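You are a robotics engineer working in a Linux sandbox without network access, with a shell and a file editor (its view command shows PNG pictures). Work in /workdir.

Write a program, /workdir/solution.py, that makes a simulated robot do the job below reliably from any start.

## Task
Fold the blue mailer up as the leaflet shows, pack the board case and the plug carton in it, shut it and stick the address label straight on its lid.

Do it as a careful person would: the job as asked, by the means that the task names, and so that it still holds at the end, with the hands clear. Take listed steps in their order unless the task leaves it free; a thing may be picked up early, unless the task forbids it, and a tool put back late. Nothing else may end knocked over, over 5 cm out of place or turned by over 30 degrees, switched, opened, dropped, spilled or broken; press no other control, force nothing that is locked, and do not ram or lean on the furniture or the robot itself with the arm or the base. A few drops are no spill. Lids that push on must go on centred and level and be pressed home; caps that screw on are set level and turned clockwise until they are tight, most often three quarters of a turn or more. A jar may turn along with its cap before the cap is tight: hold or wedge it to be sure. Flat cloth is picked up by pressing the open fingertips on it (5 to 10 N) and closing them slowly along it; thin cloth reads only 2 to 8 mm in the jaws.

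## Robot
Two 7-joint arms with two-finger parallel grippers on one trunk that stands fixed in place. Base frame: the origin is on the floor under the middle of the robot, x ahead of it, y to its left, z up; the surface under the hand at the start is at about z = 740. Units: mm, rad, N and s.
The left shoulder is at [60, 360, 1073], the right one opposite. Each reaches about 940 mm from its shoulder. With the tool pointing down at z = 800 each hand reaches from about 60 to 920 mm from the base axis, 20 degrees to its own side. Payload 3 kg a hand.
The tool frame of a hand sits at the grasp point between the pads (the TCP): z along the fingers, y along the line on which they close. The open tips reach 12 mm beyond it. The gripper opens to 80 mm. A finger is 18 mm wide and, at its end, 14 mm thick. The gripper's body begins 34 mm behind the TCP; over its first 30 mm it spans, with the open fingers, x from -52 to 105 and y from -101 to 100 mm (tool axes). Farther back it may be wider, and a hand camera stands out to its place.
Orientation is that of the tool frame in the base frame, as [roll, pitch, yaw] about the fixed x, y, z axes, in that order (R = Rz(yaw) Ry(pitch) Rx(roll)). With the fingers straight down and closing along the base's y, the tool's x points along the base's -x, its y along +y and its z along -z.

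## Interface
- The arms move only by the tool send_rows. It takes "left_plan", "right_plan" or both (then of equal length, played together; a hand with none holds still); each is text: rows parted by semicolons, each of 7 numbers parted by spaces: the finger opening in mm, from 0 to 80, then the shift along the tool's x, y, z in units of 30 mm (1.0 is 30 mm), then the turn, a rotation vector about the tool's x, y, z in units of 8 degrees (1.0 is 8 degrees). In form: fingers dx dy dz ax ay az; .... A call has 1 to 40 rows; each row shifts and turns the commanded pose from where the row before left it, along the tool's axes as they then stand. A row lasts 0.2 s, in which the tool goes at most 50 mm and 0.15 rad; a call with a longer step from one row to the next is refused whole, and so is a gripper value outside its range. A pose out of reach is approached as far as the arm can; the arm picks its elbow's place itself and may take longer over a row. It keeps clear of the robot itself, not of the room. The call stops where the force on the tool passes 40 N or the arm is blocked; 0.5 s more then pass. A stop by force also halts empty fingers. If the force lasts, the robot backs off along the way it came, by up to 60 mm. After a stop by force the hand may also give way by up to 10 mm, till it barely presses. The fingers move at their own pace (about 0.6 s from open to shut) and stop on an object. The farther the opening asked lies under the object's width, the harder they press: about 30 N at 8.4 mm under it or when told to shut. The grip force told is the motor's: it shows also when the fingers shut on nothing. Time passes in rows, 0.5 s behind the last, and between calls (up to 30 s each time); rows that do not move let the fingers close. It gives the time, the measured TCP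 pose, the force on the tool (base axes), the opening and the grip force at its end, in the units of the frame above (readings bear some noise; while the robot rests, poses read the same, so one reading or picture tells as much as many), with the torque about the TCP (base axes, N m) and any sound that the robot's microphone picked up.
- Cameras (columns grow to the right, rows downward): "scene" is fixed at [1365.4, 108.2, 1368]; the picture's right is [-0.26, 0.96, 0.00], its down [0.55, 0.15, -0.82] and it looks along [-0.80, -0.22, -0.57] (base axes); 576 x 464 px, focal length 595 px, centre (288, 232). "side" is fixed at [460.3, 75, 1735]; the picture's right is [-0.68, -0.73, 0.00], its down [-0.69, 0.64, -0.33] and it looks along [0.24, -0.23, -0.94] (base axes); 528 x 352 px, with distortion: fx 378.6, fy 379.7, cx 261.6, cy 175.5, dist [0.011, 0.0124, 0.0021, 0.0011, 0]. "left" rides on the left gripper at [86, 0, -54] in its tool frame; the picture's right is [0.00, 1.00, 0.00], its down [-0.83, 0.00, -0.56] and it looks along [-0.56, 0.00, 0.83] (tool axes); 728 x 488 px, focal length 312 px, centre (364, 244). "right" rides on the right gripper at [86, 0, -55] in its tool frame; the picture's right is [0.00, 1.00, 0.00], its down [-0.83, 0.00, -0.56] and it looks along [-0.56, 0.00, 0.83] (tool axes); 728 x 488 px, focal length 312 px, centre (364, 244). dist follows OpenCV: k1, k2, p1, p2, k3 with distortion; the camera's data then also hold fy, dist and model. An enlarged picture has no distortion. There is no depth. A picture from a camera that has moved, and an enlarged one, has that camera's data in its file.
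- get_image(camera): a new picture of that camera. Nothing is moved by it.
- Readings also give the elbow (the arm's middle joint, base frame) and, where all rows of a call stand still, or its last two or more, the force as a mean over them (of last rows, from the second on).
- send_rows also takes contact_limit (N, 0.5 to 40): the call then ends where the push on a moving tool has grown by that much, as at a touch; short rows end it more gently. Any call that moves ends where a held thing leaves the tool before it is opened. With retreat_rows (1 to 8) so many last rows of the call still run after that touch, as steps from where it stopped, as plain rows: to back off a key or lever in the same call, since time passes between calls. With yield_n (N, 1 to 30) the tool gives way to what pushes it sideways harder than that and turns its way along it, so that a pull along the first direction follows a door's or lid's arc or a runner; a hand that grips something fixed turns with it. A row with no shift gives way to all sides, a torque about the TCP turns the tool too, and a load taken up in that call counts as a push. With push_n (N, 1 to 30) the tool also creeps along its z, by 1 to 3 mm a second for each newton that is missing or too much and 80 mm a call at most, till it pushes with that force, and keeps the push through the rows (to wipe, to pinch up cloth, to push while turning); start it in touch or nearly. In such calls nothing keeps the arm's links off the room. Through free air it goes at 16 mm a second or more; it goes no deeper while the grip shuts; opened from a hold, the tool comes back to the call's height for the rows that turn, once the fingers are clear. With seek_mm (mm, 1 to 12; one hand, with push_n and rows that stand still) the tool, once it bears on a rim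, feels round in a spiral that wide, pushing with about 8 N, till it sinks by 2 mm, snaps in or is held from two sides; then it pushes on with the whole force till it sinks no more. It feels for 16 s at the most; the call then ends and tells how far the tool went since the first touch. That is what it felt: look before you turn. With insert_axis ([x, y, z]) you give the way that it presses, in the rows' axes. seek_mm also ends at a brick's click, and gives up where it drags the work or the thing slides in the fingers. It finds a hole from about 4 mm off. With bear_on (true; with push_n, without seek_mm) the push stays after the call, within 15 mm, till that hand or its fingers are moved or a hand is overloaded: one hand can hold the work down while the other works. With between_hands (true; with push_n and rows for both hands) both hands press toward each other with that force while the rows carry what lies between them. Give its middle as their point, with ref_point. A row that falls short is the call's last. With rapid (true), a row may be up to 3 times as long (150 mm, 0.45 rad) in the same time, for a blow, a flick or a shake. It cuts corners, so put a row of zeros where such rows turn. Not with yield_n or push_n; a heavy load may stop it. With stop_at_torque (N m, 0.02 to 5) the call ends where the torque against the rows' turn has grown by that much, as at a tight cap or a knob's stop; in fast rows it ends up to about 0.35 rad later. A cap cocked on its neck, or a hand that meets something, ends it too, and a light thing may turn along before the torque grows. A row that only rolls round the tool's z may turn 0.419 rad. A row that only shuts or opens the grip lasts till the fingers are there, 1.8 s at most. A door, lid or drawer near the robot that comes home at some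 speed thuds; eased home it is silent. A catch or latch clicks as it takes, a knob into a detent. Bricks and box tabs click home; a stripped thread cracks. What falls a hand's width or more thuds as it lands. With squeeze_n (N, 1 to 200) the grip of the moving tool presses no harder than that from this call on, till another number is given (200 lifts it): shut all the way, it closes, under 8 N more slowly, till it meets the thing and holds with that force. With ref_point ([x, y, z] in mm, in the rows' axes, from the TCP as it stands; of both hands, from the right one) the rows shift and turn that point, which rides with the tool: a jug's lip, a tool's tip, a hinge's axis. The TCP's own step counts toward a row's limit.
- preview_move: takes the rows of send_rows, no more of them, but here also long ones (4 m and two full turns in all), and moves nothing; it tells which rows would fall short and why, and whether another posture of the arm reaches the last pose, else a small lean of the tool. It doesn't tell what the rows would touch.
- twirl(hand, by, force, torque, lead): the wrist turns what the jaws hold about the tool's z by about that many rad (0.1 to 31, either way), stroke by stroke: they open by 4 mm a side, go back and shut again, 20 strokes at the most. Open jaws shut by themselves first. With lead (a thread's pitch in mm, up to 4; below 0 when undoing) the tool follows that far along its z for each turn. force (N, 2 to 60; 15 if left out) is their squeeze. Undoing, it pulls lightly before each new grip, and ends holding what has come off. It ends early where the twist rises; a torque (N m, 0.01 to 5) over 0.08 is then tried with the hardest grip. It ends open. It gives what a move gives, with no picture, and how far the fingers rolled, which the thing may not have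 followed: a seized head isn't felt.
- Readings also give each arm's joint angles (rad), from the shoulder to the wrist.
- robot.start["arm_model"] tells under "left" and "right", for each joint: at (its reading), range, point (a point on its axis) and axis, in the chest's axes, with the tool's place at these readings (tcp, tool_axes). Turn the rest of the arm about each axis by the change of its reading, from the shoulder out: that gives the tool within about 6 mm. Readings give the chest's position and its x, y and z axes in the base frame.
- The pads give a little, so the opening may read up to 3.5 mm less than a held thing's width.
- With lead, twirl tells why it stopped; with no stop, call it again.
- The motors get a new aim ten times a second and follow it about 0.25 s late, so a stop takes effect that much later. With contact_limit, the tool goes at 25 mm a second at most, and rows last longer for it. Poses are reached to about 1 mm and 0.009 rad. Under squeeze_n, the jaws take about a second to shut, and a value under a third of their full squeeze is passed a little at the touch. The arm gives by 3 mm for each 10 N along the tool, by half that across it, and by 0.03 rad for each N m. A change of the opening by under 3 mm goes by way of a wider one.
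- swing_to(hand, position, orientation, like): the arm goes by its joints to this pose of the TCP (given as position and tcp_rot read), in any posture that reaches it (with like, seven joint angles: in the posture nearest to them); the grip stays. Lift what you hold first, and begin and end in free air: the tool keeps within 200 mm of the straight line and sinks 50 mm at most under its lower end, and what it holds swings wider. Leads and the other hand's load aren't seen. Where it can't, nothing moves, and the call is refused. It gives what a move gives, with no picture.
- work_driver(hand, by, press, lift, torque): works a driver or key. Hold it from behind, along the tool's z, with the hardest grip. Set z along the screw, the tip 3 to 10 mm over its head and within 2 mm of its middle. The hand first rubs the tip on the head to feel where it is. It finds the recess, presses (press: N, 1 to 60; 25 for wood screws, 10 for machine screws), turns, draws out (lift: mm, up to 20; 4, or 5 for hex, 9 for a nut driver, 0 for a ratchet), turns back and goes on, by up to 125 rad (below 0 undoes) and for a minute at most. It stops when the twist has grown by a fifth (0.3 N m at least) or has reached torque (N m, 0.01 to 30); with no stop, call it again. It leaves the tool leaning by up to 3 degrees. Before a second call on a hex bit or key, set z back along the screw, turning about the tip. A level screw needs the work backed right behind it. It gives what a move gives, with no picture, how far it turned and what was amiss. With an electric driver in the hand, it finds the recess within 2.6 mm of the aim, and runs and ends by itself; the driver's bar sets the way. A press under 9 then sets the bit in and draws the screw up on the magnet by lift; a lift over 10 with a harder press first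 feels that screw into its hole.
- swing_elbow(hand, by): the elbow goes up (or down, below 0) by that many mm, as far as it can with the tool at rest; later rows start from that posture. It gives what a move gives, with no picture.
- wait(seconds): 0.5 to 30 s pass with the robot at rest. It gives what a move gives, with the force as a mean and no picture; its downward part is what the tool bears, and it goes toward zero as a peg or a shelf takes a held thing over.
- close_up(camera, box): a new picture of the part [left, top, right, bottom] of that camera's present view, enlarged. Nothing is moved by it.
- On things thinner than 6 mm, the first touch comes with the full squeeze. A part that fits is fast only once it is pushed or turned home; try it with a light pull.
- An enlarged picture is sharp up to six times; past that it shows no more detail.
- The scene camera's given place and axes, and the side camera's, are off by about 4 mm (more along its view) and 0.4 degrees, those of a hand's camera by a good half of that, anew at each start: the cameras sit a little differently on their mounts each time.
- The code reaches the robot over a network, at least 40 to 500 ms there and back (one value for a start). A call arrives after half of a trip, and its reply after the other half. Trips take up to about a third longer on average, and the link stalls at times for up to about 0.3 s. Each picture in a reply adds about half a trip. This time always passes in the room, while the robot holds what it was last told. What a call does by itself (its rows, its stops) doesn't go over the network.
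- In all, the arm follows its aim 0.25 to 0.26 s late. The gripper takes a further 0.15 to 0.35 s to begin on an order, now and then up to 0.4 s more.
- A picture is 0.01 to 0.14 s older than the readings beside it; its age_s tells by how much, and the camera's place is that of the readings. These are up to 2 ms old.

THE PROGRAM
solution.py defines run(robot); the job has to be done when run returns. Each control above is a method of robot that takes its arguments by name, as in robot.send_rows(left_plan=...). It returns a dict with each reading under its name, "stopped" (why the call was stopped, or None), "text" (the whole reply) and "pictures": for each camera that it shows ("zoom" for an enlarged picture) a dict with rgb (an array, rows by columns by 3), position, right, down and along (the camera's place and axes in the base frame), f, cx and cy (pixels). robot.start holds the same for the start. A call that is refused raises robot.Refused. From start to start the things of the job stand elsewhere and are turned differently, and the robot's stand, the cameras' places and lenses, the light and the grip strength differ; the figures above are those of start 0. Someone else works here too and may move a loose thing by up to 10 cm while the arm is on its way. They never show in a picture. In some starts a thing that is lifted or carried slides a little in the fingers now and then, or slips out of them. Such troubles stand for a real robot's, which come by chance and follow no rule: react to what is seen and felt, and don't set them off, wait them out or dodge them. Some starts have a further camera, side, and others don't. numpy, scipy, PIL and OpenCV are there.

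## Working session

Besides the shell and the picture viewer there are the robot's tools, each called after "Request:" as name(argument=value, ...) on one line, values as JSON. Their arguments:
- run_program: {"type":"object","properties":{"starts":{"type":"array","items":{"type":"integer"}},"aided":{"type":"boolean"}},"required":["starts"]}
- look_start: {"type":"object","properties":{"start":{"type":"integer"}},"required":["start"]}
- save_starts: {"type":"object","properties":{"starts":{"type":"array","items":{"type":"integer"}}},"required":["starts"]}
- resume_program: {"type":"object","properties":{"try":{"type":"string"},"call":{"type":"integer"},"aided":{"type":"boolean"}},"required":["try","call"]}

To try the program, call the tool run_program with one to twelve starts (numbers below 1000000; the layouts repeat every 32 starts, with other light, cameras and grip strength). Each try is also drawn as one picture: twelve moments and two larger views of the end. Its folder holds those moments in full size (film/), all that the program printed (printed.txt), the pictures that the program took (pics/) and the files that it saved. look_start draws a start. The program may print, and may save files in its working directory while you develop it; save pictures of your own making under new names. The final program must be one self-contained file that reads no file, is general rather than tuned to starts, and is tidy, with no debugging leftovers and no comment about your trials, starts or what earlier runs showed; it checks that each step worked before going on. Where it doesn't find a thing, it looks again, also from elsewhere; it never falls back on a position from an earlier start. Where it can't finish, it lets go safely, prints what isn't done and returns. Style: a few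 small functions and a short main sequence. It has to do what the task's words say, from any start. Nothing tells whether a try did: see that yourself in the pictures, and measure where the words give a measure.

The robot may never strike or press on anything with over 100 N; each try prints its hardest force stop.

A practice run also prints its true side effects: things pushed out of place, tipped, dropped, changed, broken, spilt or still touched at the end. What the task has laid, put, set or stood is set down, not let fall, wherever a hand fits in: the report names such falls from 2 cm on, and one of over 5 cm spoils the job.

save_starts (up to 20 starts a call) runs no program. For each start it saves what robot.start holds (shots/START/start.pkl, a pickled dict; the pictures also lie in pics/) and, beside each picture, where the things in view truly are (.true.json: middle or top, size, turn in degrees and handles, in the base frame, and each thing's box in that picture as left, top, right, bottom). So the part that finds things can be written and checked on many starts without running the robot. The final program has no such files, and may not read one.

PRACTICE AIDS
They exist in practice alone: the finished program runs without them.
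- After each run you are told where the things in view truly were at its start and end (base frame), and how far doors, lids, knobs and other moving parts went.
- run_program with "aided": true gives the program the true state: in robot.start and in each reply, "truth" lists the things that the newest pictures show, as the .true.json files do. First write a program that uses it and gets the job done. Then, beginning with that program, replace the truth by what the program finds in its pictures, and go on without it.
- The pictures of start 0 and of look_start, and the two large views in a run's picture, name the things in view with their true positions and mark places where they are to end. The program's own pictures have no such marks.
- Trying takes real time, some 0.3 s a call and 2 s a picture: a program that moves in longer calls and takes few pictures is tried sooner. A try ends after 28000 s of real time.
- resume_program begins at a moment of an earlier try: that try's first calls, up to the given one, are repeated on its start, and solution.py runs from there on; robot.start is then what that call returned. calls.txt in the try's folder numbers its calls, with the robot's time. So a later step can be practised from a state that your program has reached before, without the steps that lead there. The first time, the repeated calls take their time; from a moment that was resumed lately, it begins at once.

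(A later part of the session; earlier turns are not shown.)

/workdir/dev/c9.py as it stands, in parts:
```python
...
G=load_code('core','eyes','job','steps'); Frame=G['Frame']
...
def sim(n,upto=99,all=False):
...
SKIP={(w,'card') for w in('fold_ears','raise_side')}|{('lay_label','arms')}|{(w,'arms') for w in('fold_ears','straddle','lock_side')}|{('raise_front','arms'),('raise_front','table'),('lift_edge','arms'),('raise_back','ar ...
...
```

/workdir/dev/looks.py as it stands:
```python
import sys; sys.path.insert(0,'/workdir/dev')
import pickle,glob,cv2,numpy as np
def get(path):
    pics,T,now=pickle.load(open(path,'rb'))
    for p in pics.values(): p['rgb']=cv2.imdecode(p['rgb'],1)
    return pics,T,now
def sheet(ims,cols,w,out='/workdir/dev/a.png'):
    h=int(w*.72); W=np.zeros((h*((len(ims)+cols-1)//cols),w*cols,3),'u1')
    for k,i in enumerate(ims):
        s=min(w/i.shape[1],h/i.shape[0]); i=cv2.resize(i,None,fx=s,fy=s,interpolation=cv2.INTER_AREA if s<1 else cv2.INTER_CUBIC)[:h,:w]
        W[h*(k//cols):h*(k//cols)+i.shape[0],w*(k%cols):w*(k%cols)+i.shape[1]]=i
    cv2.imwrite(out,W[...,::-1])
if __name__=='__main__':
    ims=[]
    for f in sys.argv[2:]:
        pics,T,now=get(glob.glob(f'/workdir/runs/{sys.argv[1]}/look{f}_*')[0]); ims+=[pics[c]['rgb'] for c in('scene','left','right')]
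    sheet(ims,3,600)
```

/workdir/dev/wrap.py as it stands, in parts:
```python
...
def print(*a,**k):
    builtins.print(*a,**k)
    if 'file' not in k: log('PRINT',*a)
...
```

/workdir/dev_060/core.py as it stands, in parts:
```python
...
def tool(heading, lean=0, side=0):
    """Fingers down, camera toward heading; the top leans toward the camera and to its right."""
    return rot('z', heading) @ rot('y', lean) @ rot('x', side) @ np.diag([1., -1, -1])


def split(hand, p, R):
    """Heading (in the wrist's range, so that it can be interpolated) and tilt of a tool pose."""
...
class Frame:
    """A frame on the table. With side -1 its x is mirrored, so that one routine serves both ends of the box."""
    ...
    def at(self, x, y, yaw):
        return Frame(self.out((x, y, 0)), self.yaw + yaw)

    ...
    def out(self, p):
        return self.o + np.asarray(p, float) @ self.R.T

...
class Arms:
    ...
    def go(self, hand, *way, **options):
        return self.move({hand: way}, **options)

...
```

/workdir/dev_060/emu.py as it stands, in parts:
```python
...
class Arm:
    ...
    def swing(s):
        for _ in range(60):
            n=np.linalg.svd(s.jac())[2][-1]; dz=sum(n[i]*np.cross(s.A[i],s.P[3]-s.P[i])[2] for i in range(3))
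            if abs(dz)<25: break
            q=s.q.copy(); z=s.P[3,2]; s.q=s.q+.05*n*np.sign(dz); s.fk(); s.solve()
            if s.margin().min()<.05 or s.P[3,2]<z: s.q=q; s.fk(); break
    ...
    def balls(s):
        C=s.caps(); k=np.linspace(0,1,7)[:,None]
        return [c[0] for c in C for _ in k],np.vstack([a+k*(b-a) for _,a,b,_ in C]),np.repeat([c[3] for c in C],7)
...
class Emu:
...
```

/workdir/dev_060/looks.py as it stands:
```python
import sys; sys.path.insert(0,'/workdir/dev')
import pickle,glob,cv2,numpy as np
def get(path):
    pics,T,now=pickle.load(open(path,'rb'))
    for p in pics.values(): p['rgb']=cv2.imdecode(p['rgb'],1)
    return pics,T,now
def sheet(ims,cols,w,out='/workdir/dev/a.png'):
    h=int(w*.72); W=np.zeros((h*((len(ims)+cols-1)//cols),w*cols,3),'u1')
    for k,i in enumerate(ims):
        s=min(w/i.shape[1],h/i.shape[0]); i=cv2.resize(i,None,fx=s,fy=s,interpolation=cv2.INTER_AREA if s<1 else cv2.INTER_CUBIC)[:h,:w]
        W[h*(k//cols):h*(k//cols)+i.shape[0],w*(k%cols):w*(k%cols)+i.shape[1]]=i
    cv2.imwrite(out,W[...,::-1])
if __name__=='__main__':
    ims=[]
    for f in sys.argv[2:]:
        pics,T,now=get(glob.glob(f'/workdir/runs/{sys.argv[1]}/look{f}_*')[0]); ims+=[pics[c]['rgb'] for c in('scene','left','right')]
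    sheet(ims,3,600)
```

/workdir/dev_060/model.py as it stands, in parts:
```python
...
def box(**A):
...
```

```bash
cd /workdir && export OMP_NUM_THREADS=1 OPENBLAS_NUM_THREADS=1 && cd dev && cat > c11.py <<'EOF'
from c9 import *
import model
C0=np.vstack(list(model.box(F=90,B=91,efl=90,efr=90,ebl=90,ebr=90,Ol=90,Or=90,Tl=90,Tr=90,Il=90,Ir=90).values()))[::5]
def clear(e,hand,C,arm=True):
    nm,P,rr=e.arm[hand].balls(); D=cdist(P,C).min(1)-rr+np.array([x in('fing','palm','cam') for x in nm])*999; return f'{D.min():4.0f}{nm[D.argmin()][:2]}'
for (ox,oy),n in(((358,20),16),((420,120),0),((350,120),0)):
  T=Frame((ox,oy,740),0)
  for hand,place,spots in(('left',(170,-240,70),((320,-45),(345,-45),(380,-45),(345,-70))),('left',(170,-270,75),((320,-45),(345,-45),(380,-45),(345,-70))),('left',(170,-250,60),((320,-45),(345,-45),(380,-45),(345,-70))),
       ('right',(115,-105,90),((300,-330),(340,-330),(380,-300),(400,-280))),('right',(125,-108,105),((300,-330),(340,-330),(380,-300),(400,-280))),('right',(90,-100,90),((300,-330),(340,-330),(380,-300),(400,-280)))):
        B=T.at(*place); C=B.out(C0); row=[]
        for x,y in spots:
                e=Emu(n); a=G['Arms'](e); a.frame=G['FLOOR']; it=T.at(x,y,0); r=G['radius'](hand,it.o)
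                a.go(hand,G['above'](hand,it,105)); e.arm[hand].swing(); a.go(hand,G['above'](hand,it,6))
                row.append(clear(e,hand,C)+f' {r:.0f}')
        a.frame=B
        for x in(-29,37):
            a.go(hand,((x,6,105),tool(90,4))); e.arm[hand].swing(); a.go(hand,((x,6,14),)); row.append('put'+clear(e,hand,C))
        print(ox,oy,place,hand,*row)
EOF
time python3 c11.py
```

```text
358 20 (170, -240, 70) left   56l7 728   68l7 749   52wr 780   49l7 763 put  25l6 put  25l6
358 20 (170, -270, 75) left   80l7 728   80wr 749   67wr 780   65wr 763 put  25l6 put  25l6
358 20 (170, -250, 60) left   79l7 728   85l7 749   78wr 780   62l7 763 put  25l6 put  25l6
358 20 (115, -105, 90) right   26wr 600   40wr 640   51wr 683   56fo 705 put  25l6 put  25l6
358 20 (125, -108, 105) right   38wr 600   32wr 640   35wr 683   41wr 705 put  25l6 put  25l6
358 20 (90, -100, 90) right   35wr 600   57wr 640   74fo 683   78fo 705 put  25l6 put  25l6
420 120 (170, -240, 70) left   56l7 737   54wr 760   39wr 793   40wr 770 put  25l6 put  25l6
420 120 (170, -270, 75) left   77wr 737   63wr 760   51wr 793   51wr 770 put  25l6 put  25l6
420 120 (170, -250, 60) left   79l7 737   80wr 760   61wr 793   62l7 770 put  25l6 put  25l6
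420 120 (115, -105, 90) right   33wr 677   41wr 716   54wr 762   52fo 786 put  25l6 put  25l6
420 120 (125, -108, 105) right   51wr 677   40wr 716   35wr 762   41wr 786 put  25l6 put  25l6
420 120 (90, -100, 90) right   39wr 677   57wr 716   74fo 762   72fo 786 put  25l6 put  25l6
350 120 (170, -240, 70) left   56l7 673   59wr 696   43wr 728   48wr 707 put  25l6 put  25l6
350 120 (170, -270, 75) left   80l7 673   69wr 696   57wr 728   56wr 707 put  25l6 put  25l6
350 120 (170, -250, 60) left   79l7 673   85l7 696   67wr 728   62l7 707 put  25l6 put  25l6
350 120 (115, -105, 90) right   37wr 609   43wr 648   55wr 694   60wr 718 put  25l6 put  25l6
350 120 (125, -108, 105) right   56wr 609   44wr 648   36wr 694   40wr 718 put  25l6 put  25l6
350 120 (90, -100, 90) right   42wr 609   58wr 648   75wr 694   83fo 718 put  25l6 put  25l6
real	0m7.218s
user	0m6.867s
sys	0m0.269s
```

```bash
cd /workdir && ./lg 48 'SEE|STEP|PRINT' 210 061 | tail -22; echo; ./lg 63 'STEP 13' 100 061
```

```text
SEE board case cpu1 (465,-124,0) err(-1,1,0.0) [0.57, 0.0, 0.89]
SEE mailer True cpu1 (465,-96,-269) err(-1,-0,-0.3) q[0.73] front=82 back=88 lid=6 flap=-3 frontE+=90 backE+=90 side+=89 frontE-=90 backE-=90 side-=92 || B=91 F=90 Il=94 Ir=86 Ol=90 Or=90 Tl=86 Tr=93 ebl=90 ebr
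STEP 10 pack('plug carton', 37, 40) call 263 t568 
SEE plug carton cpu2 (831,-42,146) err(-1,-1,0.2) [0.93, 0.77, 0.89]
SEE plug carton cpu1 (832,-41,146) err(-0,-0,0.0) [0.88, 0.91, 0.77]
SEE plug carton cpu1 (747,-74,162) err(-0,-1,-0.5) [0.91, 0.92, 0.56]
SEE plug carton cpu1 (747,-74,163) err(0,-1,-0.2) [0.9, 0.9, 0.57]
SEE plug carton cpu1 (708,-55,163) err(-1,-0,-0.2) [0.91, 0.9, 0.55]
SEE plug carton cpu1 (707,-55,163) err(-2,0,0.0) [0.88, 0.92, 0.55]
SEE mailer False cpu3 (465,-96,-269) err(-1,-0,-0.3) q[0.24, 0.16] front=82 back=88 lid=6 flap=-3 frontE+=90 backE+=90 side+=89 frontE-=90 backE-=90 side-=92 || B=91 F=90 Il=94 Ir=86 L=4 Ol=90 Or=90 T=-19 Tl=86
SEE mailer False cpu3 (465,-96,-269) err(-1,-0,-0.3) q[0.26, 0.26] front=82 back=88 lid=6 flap=-3 frontE+=90 backE+=90 side+=89 frontE-=90 backE-=90 side-=92 || B=91 F=90 Il=94 Ir=86 L=4 Ol=90 Or=90 T=-19 Tl=86
SEE mailer False cpu3 (465,-96,-269) err(-1,-0,-0.3) q[0.32, 0.13] front=82 back=88 lid=6 flap=-3 frontE+=90 backE+=90 side+=89 frontE-=90 backE-=90 side-=92 || B=91 F=90 Il=94 Ir=86 L=4 Ol=90 Or=90 T=-19 Tl=86
PRINT Trouble in packing the plug carton: the mailer is not to be seen
SEE mailer False cpu4 (465,-96,-269) err(-1,-0,-0.3) q[0.25, 0.26] front=82 back=88 lid=6 flap=-3 frontE+=90 backE+=90 side+=89 frontE-=90 backE-=90 side-=92 || B=91 F=90 Il=94 Ir=86 L=7 Ol=90 Or=90 T=-25 Tl=86
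SEE mailer False cpu4 (465,-96,-269) err(-1,-0,-0.3) q[0.31, 0.31] front=82 back=88 lid=6 flap=-3 frontE+=90 backE+=90 side+=89 frontE-=90 backE-=90 side-=92 || B=91 F=90 Il=94 Ir=86 L=7 Ol=90 Or=90 T=-25 Tl=86
SEE mailer False cpu4 (465,-96,-269) err(-1,-0,-0.3) q[0.26, 0.26] front=82 back=88 lid=6 flap=-3 frontE+=90 backE+=90 side+=89 frontE-=90 backE-=90 side-=92 || B=91 F=90 Il=94 Ir=86 L=7 Ol=90 Or=90 T=-25 Tl=86
PRINT Trouble in packing the plug carton: the mailer is not to be seen
SEE mailer False cpu5 (465,-96,-269) err(-1,-0,-0.3) q[0.2, 0.1] front=82 back=88 lid=6 flap=-3 frontE+=90 backE+=90 side+=89 frontE-=90 backE-=90 side-=92 || B=91 F=90 Il=94 Ir=86 L=7 Ol=90 Or=90 T=-25 Tl=86 T
SEE mailer False cpu4 (465,-96,-269) err(-1,-0,-0.3) q[0.31, 0.31] front=82 back=88 lid=6 flap=-3 frontE+=90 backE+=90 side+=89 frontE-=90 backE-=90 side-=92 || B=91 F=90 Il=94 Ir=86 L=7 Ol=90 Or=90 T=-25 Tl=86
SEE mailer False cpu5 (465,-96,-269) err(-1,-0,-0.3) q[0.4, 0.4] front=82 back=88 lid=6 flap=-3 frontE+=90 backE+=90 side+=89 frontE-=90 backE-=90 side-=92 || B=91 F=90 Il=94 Ir=86 L=7 Ol=90 Or=90 T=-25 Tl=86 T
PRINT Trouble in packing the plug carton: the mailer is not to be seen
PRINT Not done: packing the plug carton, turning the first wing in, turning the other wing in, shutting the lid, sticking the label on

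STEP 13 shut_lid() call 388 t869 
STEP 13 shut_lid() call 432 t970 
STEP 13 shut_lid() call 478 t1070 
```

```bash
cd /workdir && d=runs/061_start48; ls $d/pics | tail -8; ls $d | head -30; cat dev/vt7.py | head -30; cat dev/mont.py
```

```text
399_left.json
399_left.png
400_right.json
400_right.png
406_scene.json
406_scene.png
407_zoom.json
407_zoom.png
calls.txt
film
film.png
log.txt
pics
printed.txt
solution.py
state0.pkl
state116.pkl
state151.pkl
state182.pkl
state216.pkl
state230.pkl
state25.pkl
state263.pkl
state62.pkl
state80.pkl
state90.pkl
from vt import *
from lay import load
acc=[];D=[]
for n in range(32):
    d,T=load(n); tr=true_shape(T); Fr=Frame((tr['x'],tr['y'],740),tr['yaw'])
    for c in('left','right'):
        v=View(c,d['pictures'][c]); s,q=fine_fit([v],tr,dict(x=20,y=20,yaw=5),None,(10,6,4))
        if q<.6: continue
        P,Tn,N=outlines(s); m,i,uv,out,tol=v.edges(s,5); F=v.faces(P,N); e=((uv-v.project(F[i]))*out).sum(1); o=np.cross(Tn,N)[i]; k=((v.project(F[i]+o)-v.project(F[i]))*out).sum(1)
        if len(i)<150: continue
        D.append(Fr.into((s['x'],s['y'],740))[:2]); acc+=[(a,b) for a,b,c in zip(i,e/k,k) if c>.5]
print(len(D),np.mean(D,0),np.std(D,0)/len(D)**.5)
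acc=np.array(acc); P0,T0,N0=outlines(dict(x=0,y=0,yaw=0)); O0=np.cross(T0,N0); sh=O0[:,:2]@np.mean(D,0)
last=None;row=[]
for j in range(len(P0)+1):
    if j==len(P0) or last is None or (T0[j]!=T0[last]).any():
        if any(np.isfinite(row)): print(list(PANELS)[np.searchsorted(CUTS,last,'right')],P0[last,:2],P0[j-1,:2],'%.1f'%np.nanmedian(row),end=' | ')
        last=j;row=[]
    m=acc[acc[:,0]==j,1]; row.append(np.mean(m)+sh[j] if len(m)>5 else np.nan)
import sys
from PIL import Image
out=sys.argv[1]; cols=int(sys.argv[2]); fs=sys.argv[3:]
ims=[Image.open(f).convert('RGB') for f in fs]
w=max(i.width for i in ims);h=max(i.height for i in ims)
W=Image.new('RGB',(w*cols,h*((len(ims)+cols-1)//cols)))
for k,i in enumerate(ims): W.paste(i,(w*(k%cols),h*(k//cols)))
W.save(out)
```

```bash
cd /workdir && d=runs/061_start48; cat dev/vt.py | head -40; python3 dev/mont.py /tmp/m.png 3 $d/pics/398_scene.png $d/pics/399_left.png $d/pics/400_right.png; python3 -c "
from PIL import Image; i=Image.open('/tmp/m.png'); i.resize((i.width*2//3,i.height*2//3)).save('/tmp/m.png')"
```

```text
from looks import *
import time
for f in('core','eyes'): exec(open(f'/workdir/dev/{f}.py').read())
np.set_printoptions(precision=1,suppress=True,linewidth=200)
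NAMES={'F':'front','B':'back','L':'lid','T':'flap'}
for n,s in(('l',1),('r',-1)): NAMES.update({'ef'+n:('front ear',s),'eb'+n:('back ear',s),'w'+n:('wing',s),'O'+n:('side',s),'T'+n:('rim',s),'I'+n:('lining',s)})
def true_shape(T):
    t=T['blue mailer']; return dict(x=t['centre'][0],y=t['centre'][1],yaw=t['yaw']%360-180,**{}) | {v:(T[k]['now'] if k in T else 0) for k,v in NAMES.items()}
def look(run,tag): return [get(f) for f in sorted(glob.glob(f'/workdir/runs/{run}/look*{tag}*.pkl'))]
CAMS=('scene','left','right')
def draw(v,shape,reach=2):
    im=v.rgb.astype('u1').copy(); n,i,uv,out,tol=v.edges(shape,reach); P,_,N=outlines(shape)
    for p in v.project(v.faces(P,N)):
        if abs(p).max()<2000: cv2.circle(im,tuple(np.int32(p*4)),3,(255,0,0),-1,shift=2)
    for p in uv: cv2.circle(im,tuple(np.int32(p*4)),4,(0,255,0),-1,shift=2)
    return im
def calibrate(run):
    L=look(run,'cal')+look(run,'start'); views=[View(c,p[c]) for p,_,_ in L for c in CAMS]; fixes={c:np.zeros(6) for c in CAMS}
    t=time.time(); sh,q=fine_fit(views,true_shape(L[0][1]),dict(x=50,y=50,yaw=10),fixes,(14,8,4,2,2))
    print(run,[round(sh[k],2) for k in('x','y','yaw')],[true_shape(L[0][1])[k] for k in('x','y','yaw')],'q',round(q,2),{c:np.round(f,2).tolist() for c,f in fixes.items()},round(time.time()-t,1))
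    return views,sh,fixes
if __name__=='__main__':
    acc=[]
    for run in('052_start0','052_start2','052_start7','052_start12'):
        views,sh,fixes=calibrate(run); P,Tn,N=outlines(sh)
        for v in views:
            if v.camera=='scene': continue
            n,i,uv,out,tol=v.edges(sh,4); F=v.faces(P,N); e=((uv-v.project(F[i]))*out).sum(1); o=np.cross(Tn,N)[i]; k=((v.project(F[i]+o)-v.project(F[i]))*out).sum(1)
            acc+=[(a,b) for a,b,c in zip(i,e/k,k) if c>.6]
    acc=np.array(acc); P0,T0,N0=outlines(dict(x=0,y=0,yaw=0))
    last=None;row=[]
    for j in range(len(P0)+1):
        if j==len(P0) or last is None or (T0[j]!=T0[last]).any():
            if any(np.isfinite(row)): print(list(PANELS)[np.searchsorted(CUTS,last,'right')],P0[last,:2],P0[j-1,:2],np.array(row)[::max(1,len(row)//7)])
            last=j;row=[]
        m=acc[acc[:,0]==j,1]; row.append(np.median(m) if len(m)>2 else np.nan)
```

View /tmp/m.png

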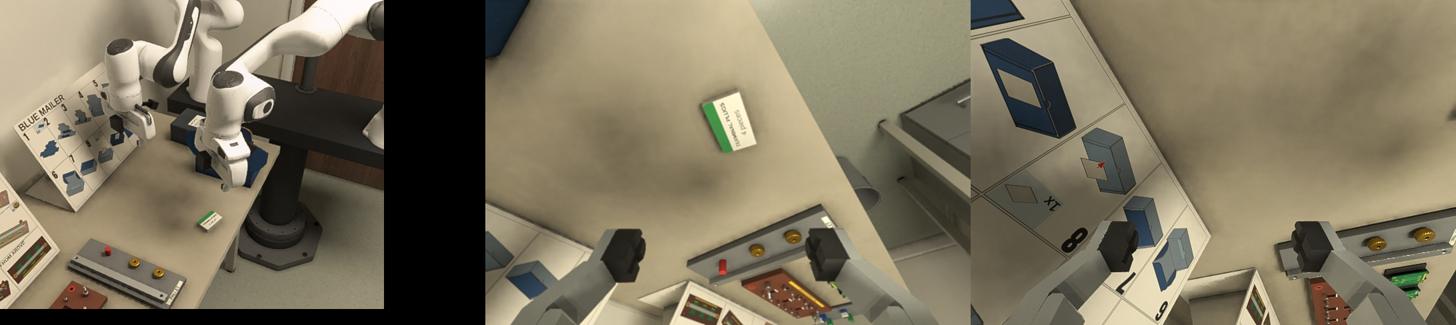

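```bash
cd /workdir && RUN=061 ./lc 63 388 431 120; echo; RUN=061 ./lc 56 0 900 120 | grep -A32 'hold_wall_down' | tail -34
```

```text
SEE mailer True cpu1 (617,-94,-270) err(0,-0,-0.0) front=90 back=91 lid=-1 flap=1 frontE+=90 backE+=90 wing+=99 side+=89
STEP 13 shut_lid() call 388 t869 
#389 shut_lid t875 R[-201 28 260] g40 f[0 -0 -1] 
#390 hold_wall_down t878 L[94 -0 70] g70 f[0 0 0] 
#391 press<hold_wall_down t880 L[94 -2 60] g70 f[1 1 15 ] 
#392 bear<press t881 L[94 -2 60] g70 f[2 4 19] 
#393 bear<press t883 L[95 -2 59] g70 f[1 1 19] 
#394 swing_lid t887 fl[3 2 19] R[-27 -87 200] g0 f[0 -0 -0] 
#395 swing_lid t892 fl[3 0 18] R[-26 71 124] g0 f[0 -1 0] L=65 
#396 swing_lid t895 fl[2 1 18] R[-26 88 86] g0 f[-0 -0 1] L=81 
#397 crease_flap t900 fl[2 0 17] R[-27 90 39] g0 f[-0 0 14] L=86 T=46 
#398 crease_flap t902 fl[2 -1 16] R[-26 96 23] g0 f[-0 6 6] T=57 
#399 crease_flap t904 fl[2 0 14] R[-27 86 24] g0 f[-2 3 0] L=78 T=64 M[620,-96,741]/91/0 
#400 crease_flap t906 fl[2 1 15] R[-26 76 40] g0 f[-1 4 0] L=68 T=77 
#401 crease_flap t908 fl[3 0 15] R[-27 71 55] g0 f[-1 3 0] L=60 T=82 M[621,-96,741]/92/0 
#402 crease_flap t910 fl[2 0 14] R[-26 65 64] g0 f[-2 2 0] L=55 T=86 
#403 crease_flap t912 fl[2 1 14] R[-26 50 70] g0 f[-1 2 1] L=48 T=100 M[621,-96,742]/92/0 
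#404 crease_flap t914 fl[3 0 14] R[-26 37 74] g0 f[-0 2 1] L=43 T=109 M[623,-97,742]/93/0 
#405 crease_flap wait 
#406 crease_flap t926 fl[1 -1 12] R[-40 79 139] g0 f[-0 0 0] B=89 L=46 T=64 M[623,-97,741]/93/0 
#407 tuck_flap t929 fl[2 0 13] R[-27 64 118] g0 f[-0 -0 0] T=70 
#408 tuck_flap t931 fl[3 -1 13] R[-27 63 105] g0 f[0 0 0] L=50 T=78 
#409 tuck_flap t932 fl[3 0 12] R[-27 59 99] g0 f[0 0 0] T=88 
#410 tuck_flap t934 fl[2 -1 12] R[-27 52 94] g0 f[-1 2 1] T=97 M[624,-98,742]/94/0 
#411 tuck_flap t936 fl[1 0 12] R[-28 45 93] g0 f[-1 1 0] T=104 M[625,-98,742]/94/0 
#412 tuck_flap t938 fl[1 0 12] R[-27 49 81] g0 f[-1 1 1 ] L=56 M[625,-98,741]/94/0 
#413 tuck_flap t940 fl[2 0 12] R[-27 51 70] g0 f[-0 1 0] L=62 T=102 
#414 tuck_flap t942 fl[1 -1 12] R[-27 54 67] g0 f[0 1 2] T=100 
#415 tuck_flap t943 fl[2 -1 13] R[-27 56 63] g0 f[-0 1 2] 
#416 tuck_flap t946 fl[1 -1 12] R[-28 84 69 ] g0 f[-0 -0 0] L=52 T=64 
#417 press_lid t948 L[227 -19 149] g70 f[0 -1 -0] R[-40 84 137] g0 f[0 0 0] 
#418 press_lid t951 R[-0 24 102] g0 f[0 0 0] L=69 M[631,-98,741]/93/0 
#419 press_lid t953 R[0 34 78] g0 f[1 -0 0] L=82 
#420 press_lid t955 R[0 35 69] g0 f[-0 2 3] L=87 T=51 
#421 press_lid t957 R[0 35 66] g0 f[-3 3 13] T=34 
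#422 press_lid t960 R[-197 39 147] g80 f[0 -0 -0] T=51 
SEE mailer True cpu1 (633,-99,-267) err(2,-1,0.2) front=91 back=93 lid=51 flap=54 frontE+=90 backE+=90 wing+=90 side+=89
PRINT Trouble in shutting the lid: the lid has not stayed shut
#426 back_off t965 L[637 134 149] g80 f[0 0 0] 
#427 back_off t967 L[637 136 149] g80 f[0 -0 0] 
#428 back_off t968 R[577 -294 149] g80 f[-0 0 0] 
#429 back_off t970 R[577 -294 149] g80 f[-0 0 0] 

#375 hold_wall_down t816 L[95 -1 73] g70 f[0 -0 0] 
#376 press<hold_wall_down t818 L[94 -1 61 ] g70 f[1 1 16] 
#377 bear<press t820 L[94 -1 60] g70 f[0 3 21] 
#378 swing_lid t823 fl[1 3 20] R[-25 -85 201] g0 f[0 0 -0] 
#379 swing_lid t829 fl[2 2 20] R[-26 71 122] g0 f[0 -0 0] L=66 
#380 swing_lid t832 fl[1 2 20] R[-27 87 86 ] g0 f[-0 -0 1 ] L=81 
#381 crease_flap t836 fl[1 1 20] R[-27 89 40] g0 f[0 0 12] L=87 T=44 
#382 crease_flap t838 fl[2 1 18] R[-25 96 17] g0 f[0 4 -0] T=51 
#383 crease_flap t840 fl[2 1 18] R[-25 86 23] g0 f[-0 4 -0] T=62 
#384 crease_flap t842 fl[1 1 19] R[-25 76 39] g0 f[0 2 -0] L=75 T=79 
#385 crease_flap t845 fl[1 1 18] R[-25 72 54] g0 f[-0 3 1] L=67 T=85 
#386 crease_flap t846 fl[1 0 20] R[-25 65 63] g0 f[-0 2 1] L=60 T=91 M[609,-41,741]/90/0 
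#387 crease_flap t848 fl[1 0 17] R[-25 51 70 ] g0 f[-0 2 1] L=54 T=102 
#388 crease_flap t850 fl[1 0 18] R[-25 37 75 ] g0 f[0 0 1] L=43 T=95 
#389 crease_flap wait M[609,-42,741]/90/0
#390 crease_flap t862 fl[2 0 17] R[-39 80 138] g0 f[0 0 0] B=84 L=52 T=57 
#391 tuck_flap t864 fl[1 0 18] R[-27 64 118 ] g0 f[-0 1 0] T=69 
#392 tuck_flap t866 fl[1 -1 18] R[-27 62 106] g0 f[-0 1 0] L=55 T=79 
#393 tuck_flap t868 fl[2 0 18] R[-26 58 100] g0 f[1 2 0] T=87 
#394 tuck_flap t870 fl[2 0 18] R[-27 53 95] g0 f[1 2 1] T=97 
#395 tuck_flap t871 fl[1 1 18] R[-27 45 94] g0 f[2 2 0] T=107 M[609,-42,741]/91/0 
#396 tuck_flap t873 fl[1 1 18] R[-26 49 82] g0 f[-1 2 1] L=61 
#397 tuck_flap t875 fl[2 0 17] R[-27 51 71] g0 f[0 2 -0] L=67 T=105 
#398 tuck_flap t877 fl[0 0 17] R[-27 53 66] g0 f[1 1 1] L=70 T=103 
#399 tuck_flap t878 fl[1 0 17] R[-27 55 63] g0 f[1 0 1] L=72 T=100 
#400 tuck_flap t881 fl[2 0 18] R[-27 84 70] g0 f[0 1 0] T=98 
#401 press_lid t883 L[230 -17 148] g70 f[0 0 0] R[-41 84 141] g0 f[-0 -1 0] 
#402 press_lid t886 R[0 25 99 ] g0 f[-0 -0 1] L=76 T=96 
#403 raise_elbow<press_lid elbow right t887 [ 1 0 -0 2 0 0 0] -> [ 0 0 -0 2 0 0 0] 
#404 press_lid t889 R[0 33 79] g0 f[-0 0 0] L=87 T=91 
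#405 press_lid t891 R[0 34 67] g0 f[0 0 0] L=93 T=86 
#406 press_lid t892 R[-0 33 61] g0 f[0 0 1] L=96 T=83 
#407 press_lid t894 R[-0 34 58] g0 f[0 0 0] L=98 T=81 
#408 press_lid t896 R[-0 34 58] g0 f[-1 0 3] 
```

```bash
cd /workdir && export OMP_NUM_THREADS=1 OPENBLAS_NUM_THREADS=1 && cd dev && cat > c12.py <<'EOF'
from c9 import *
import c9
c9.SKIP.clear()
for n in map(int,sys.argv[2:]): sim(n,int(sys.argv[1]))
EOF
python3 c12.py 3 15 31 2 24 0 6 30 | cut -c1-150; cd ..; RUN=061 Q=1 ./lc 47 25 62 190 | grep -E 'raise_front|crease_back' | head
```

```text
== 15 t167 calls 41
[]
  fold_front lift_edge<crease_back: arms=19(cam/wrist#17)
  fold_front raise_front: arms=-7(wrist/wrist#26) table=-1(l.palm#26)
== 31 t166 calls 40
[]
  fold_front lift_edge<crease_back: arms=15(cam/wrist#17)
  fold_front raise_front: arms=-19(wrist/wrist#25) table=-1(l.palm#25)
== 2 t167 calls 41
[]
  fold_front lift_edge<crease_back: arms=22(cam/wrist#17)
  fold_front raise_front: arms=1(wrist/wrist#26) table=-1(l.palm#26)
== 24 t167 calls 41
[]
  fold_front crease_back: arms=39(cam/wrist#19)
  fold_front lift_edge<crease_back: arms=14(cam/wrist#18)
  fold_front raise_front: arms=-16(wrist/wrist#26) table=-1(l.palm#26)
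== 0 t165 calls 40
[]
  fold_front lift_edge<crease_back: arms=35(cam/wrist#17)
  fold_front raise_front: arms=8(wrist/wrist#25) table=-1(l.palm#25)
== 6 t166 calls 41
[]
  fold_front raise_front: arms=12(palm/palm#26) table=-1(l.palm#26)
  fold_back raise_back: arms=19(wrist/wrist#39)
== 30 t174 calls 46
[]
  fold_front fold_front<sim: arms=28(l7/wrist#3)
  fold_front crease_back: reach=-38(r#16)
  fold_front raise_front: reach=-38(r#23) jump=-64(rq3#25) arms=-12(l6/fore#23) joint=3(rq4#23)
  fold_back raise_back: jump=-59(lq3#44) arms=38(palm/wrist#30) joint=0(lq7#44) cardh=-14(l.cam#31)
#32 crease_back t50 L[55 133 7] g0 f[0 0 -0] R[-20 -74 11] g60 f[-0 -0 -1] 
#33 stand<crease_back t52 L[57 134 -0] g0 f[-0 -0 0] 
#34 stand<crease_back t54 L[56 134 -1] g0 f[-0 -0 -0] 
#35 stand<crease_back t55 L[55 133 -0] g0 f[-0 0 -0] 
#36 stand<crease_back t57 L[55 133 -1] g0 f[-0 -0 -0] 
#37 stand<crease_back t58 L[55 133 -0] g0 f[0 -0 0] 
#38 press<crease_back t60 R[-20 -74 6] g60 f[-3 1 13] M[616,3,742]/25/0 
#39 lift_edge<crease_back t62 L[55 128 0] g0 f[-0 0 -0] fr[-3 0 14] 
#42 lift_edge<crease_back t68 L[53 103 82] g0 f[0 -0 0] fr[-3 0 14] M[616,3,742]/25/1 
#43 lift_edge<crease_back t70 L[55 133 1] g0 f[-0 0 0 ] fr[-2 0 15] 
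```

```bash
cd /workdir && for d in runs/06[01]_start*; do echo $d $(grep '^#' $d/log.txt | awk '{print $2}' | grep -n '' | awk -F: '{if($2~/^nudge/){c++}else if(c){printf "%d ",c;c=0}}'); done; grep -h "^SEE address" runs/06[01]_start*/log.txt | awk 'NF>9' | cut -c1-150
```

```text
runs/060_start0 2 4
runs/060_start12 2 3
runs/060_start7 1 2
runs/060_start9 2 2
runs/061_start47 2 2 10 10
runs/061_start48 1 3
runs/061_start56 2 2
runs/061_start63 2 2
SEE address label cpu5 (420,-212,8) err(0,0,-0.5) [0.84, 0.56, 0.55, 0.84, 0.78, 0.65]
SEE address label cpu5 (359,-205,0) err(-1,-1,-1.0) [0.76, 0.56, 0.6, 0.6, 0.83, 0.62]
SEE address label cpu5 (366,-249,4) err(1,-3,0.5) [0.85, 0.52, 0.57, 0.85, 0.84, 0.64]
SEE address label cpu5 (353,-300,-2) err(2,-1,0.5) [0.66, 0.57, 0.56, 0.87, 0.61, 0.61]
SEE address label cpu5 (377,-385,136) err(-4,-211,-26.5) [0.54, 0.55, 0.53, 0.63, 0.62, 0.62]
SEE address label cpu5 (349,-249,83) err(-9,-9,86.2) [0.71, 0.56, 0.56, 0.66, 0.54, 0.44]
SEE address label cpu6 (408,-242,16) err(0,0,0.0) [0.65, 0.56, 0.55, 0.87, 0.83, 0.47]
SEE address label cpu6 (417,-242,2) err(4,1,-0.2) [0.9, 0.56, 0.55, 0.9, 0.59, 0.59]
```

```bash
cd /workdir && grep -h -E "^SEE (address|board|plug)" runs/06[01]_start*/log.txt | python3 -c "
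import sys,re,collections
D=collections.defaultdict(list)
for l in sys.stdin:
    s=eval(l[l.rindex('['):]); D[l.split()[1]].append(max(s))
for k,v in D.items(): print(k,sorted(v))"; grep -h -E "^SEE mailer" runs/06[01]_start*/log.txt | python3 -c "
import sys,re
print(sorted(max(eval(re.search(r'q(\[[^\]]*\])',l).group(1))) for l in sys.stdin)[:45])"
```

```text
address [0.13, 0.3, 0.36, 0.39, 0.5, 0.6, 0.63, 0.63, 0.65, 0.66, 0.71, 0.75, 0.81, 0.82, 0.82, 0.83, 0.83, 0.84, 0.84, 0.84, 0.85, 0.87, 0.87, 0.88, 0.89, 0.9, 0.9, 0.91, 0.91]
board [0.78, 0.79, 0.8, 0.81, 0.82, 0.83, 0.83, 0.84, 0.86, 0.86, 0.87, 0.87, 0.87, 0.88, 0.88, 0.88, 0.88, 0.89, 0.89, 0.89, 0.91, 0.92, 0.92, 0.93, 0.93, 0.93, 0.93]
plug [0.77, 0.85, 0.88, 0.88, 0.88, 0.88, 0.88, 0.88, 0.89, 0.89, 0.89, 0.9, 0.9, 0.9, 0.91, 0.91, 0.91, 0.91, 0.91, 0.91, 0.91, 0.92, 0.92, 0.92, 0.92, 0.92, 0.92, 0.92, 0.92, 0.93, 0.93, 0.93, 0.94, 0.94, 0.94, 0.96]
[0.2, 0.24, 0.26, 0.26, 0.26, 0.31, 0.31, 0.32, 0.4, 0.43, 0.43, 0.45, 0.47, 0.47, 0.48, 0.48, 0.52, 0.53, 0.53, 0.54, 0.54, 0.56, 0.57, 0.57, 0.57, 0.57, 0.58, 0.58, 0.58, 0.58, 0.58, 0.59, 0.59, 0.6, 0.6, 0.6, 0.6, 0.6, 0.61, 0.61, 0.61, 0.62, 0.62, 0.62, 0.63]
```

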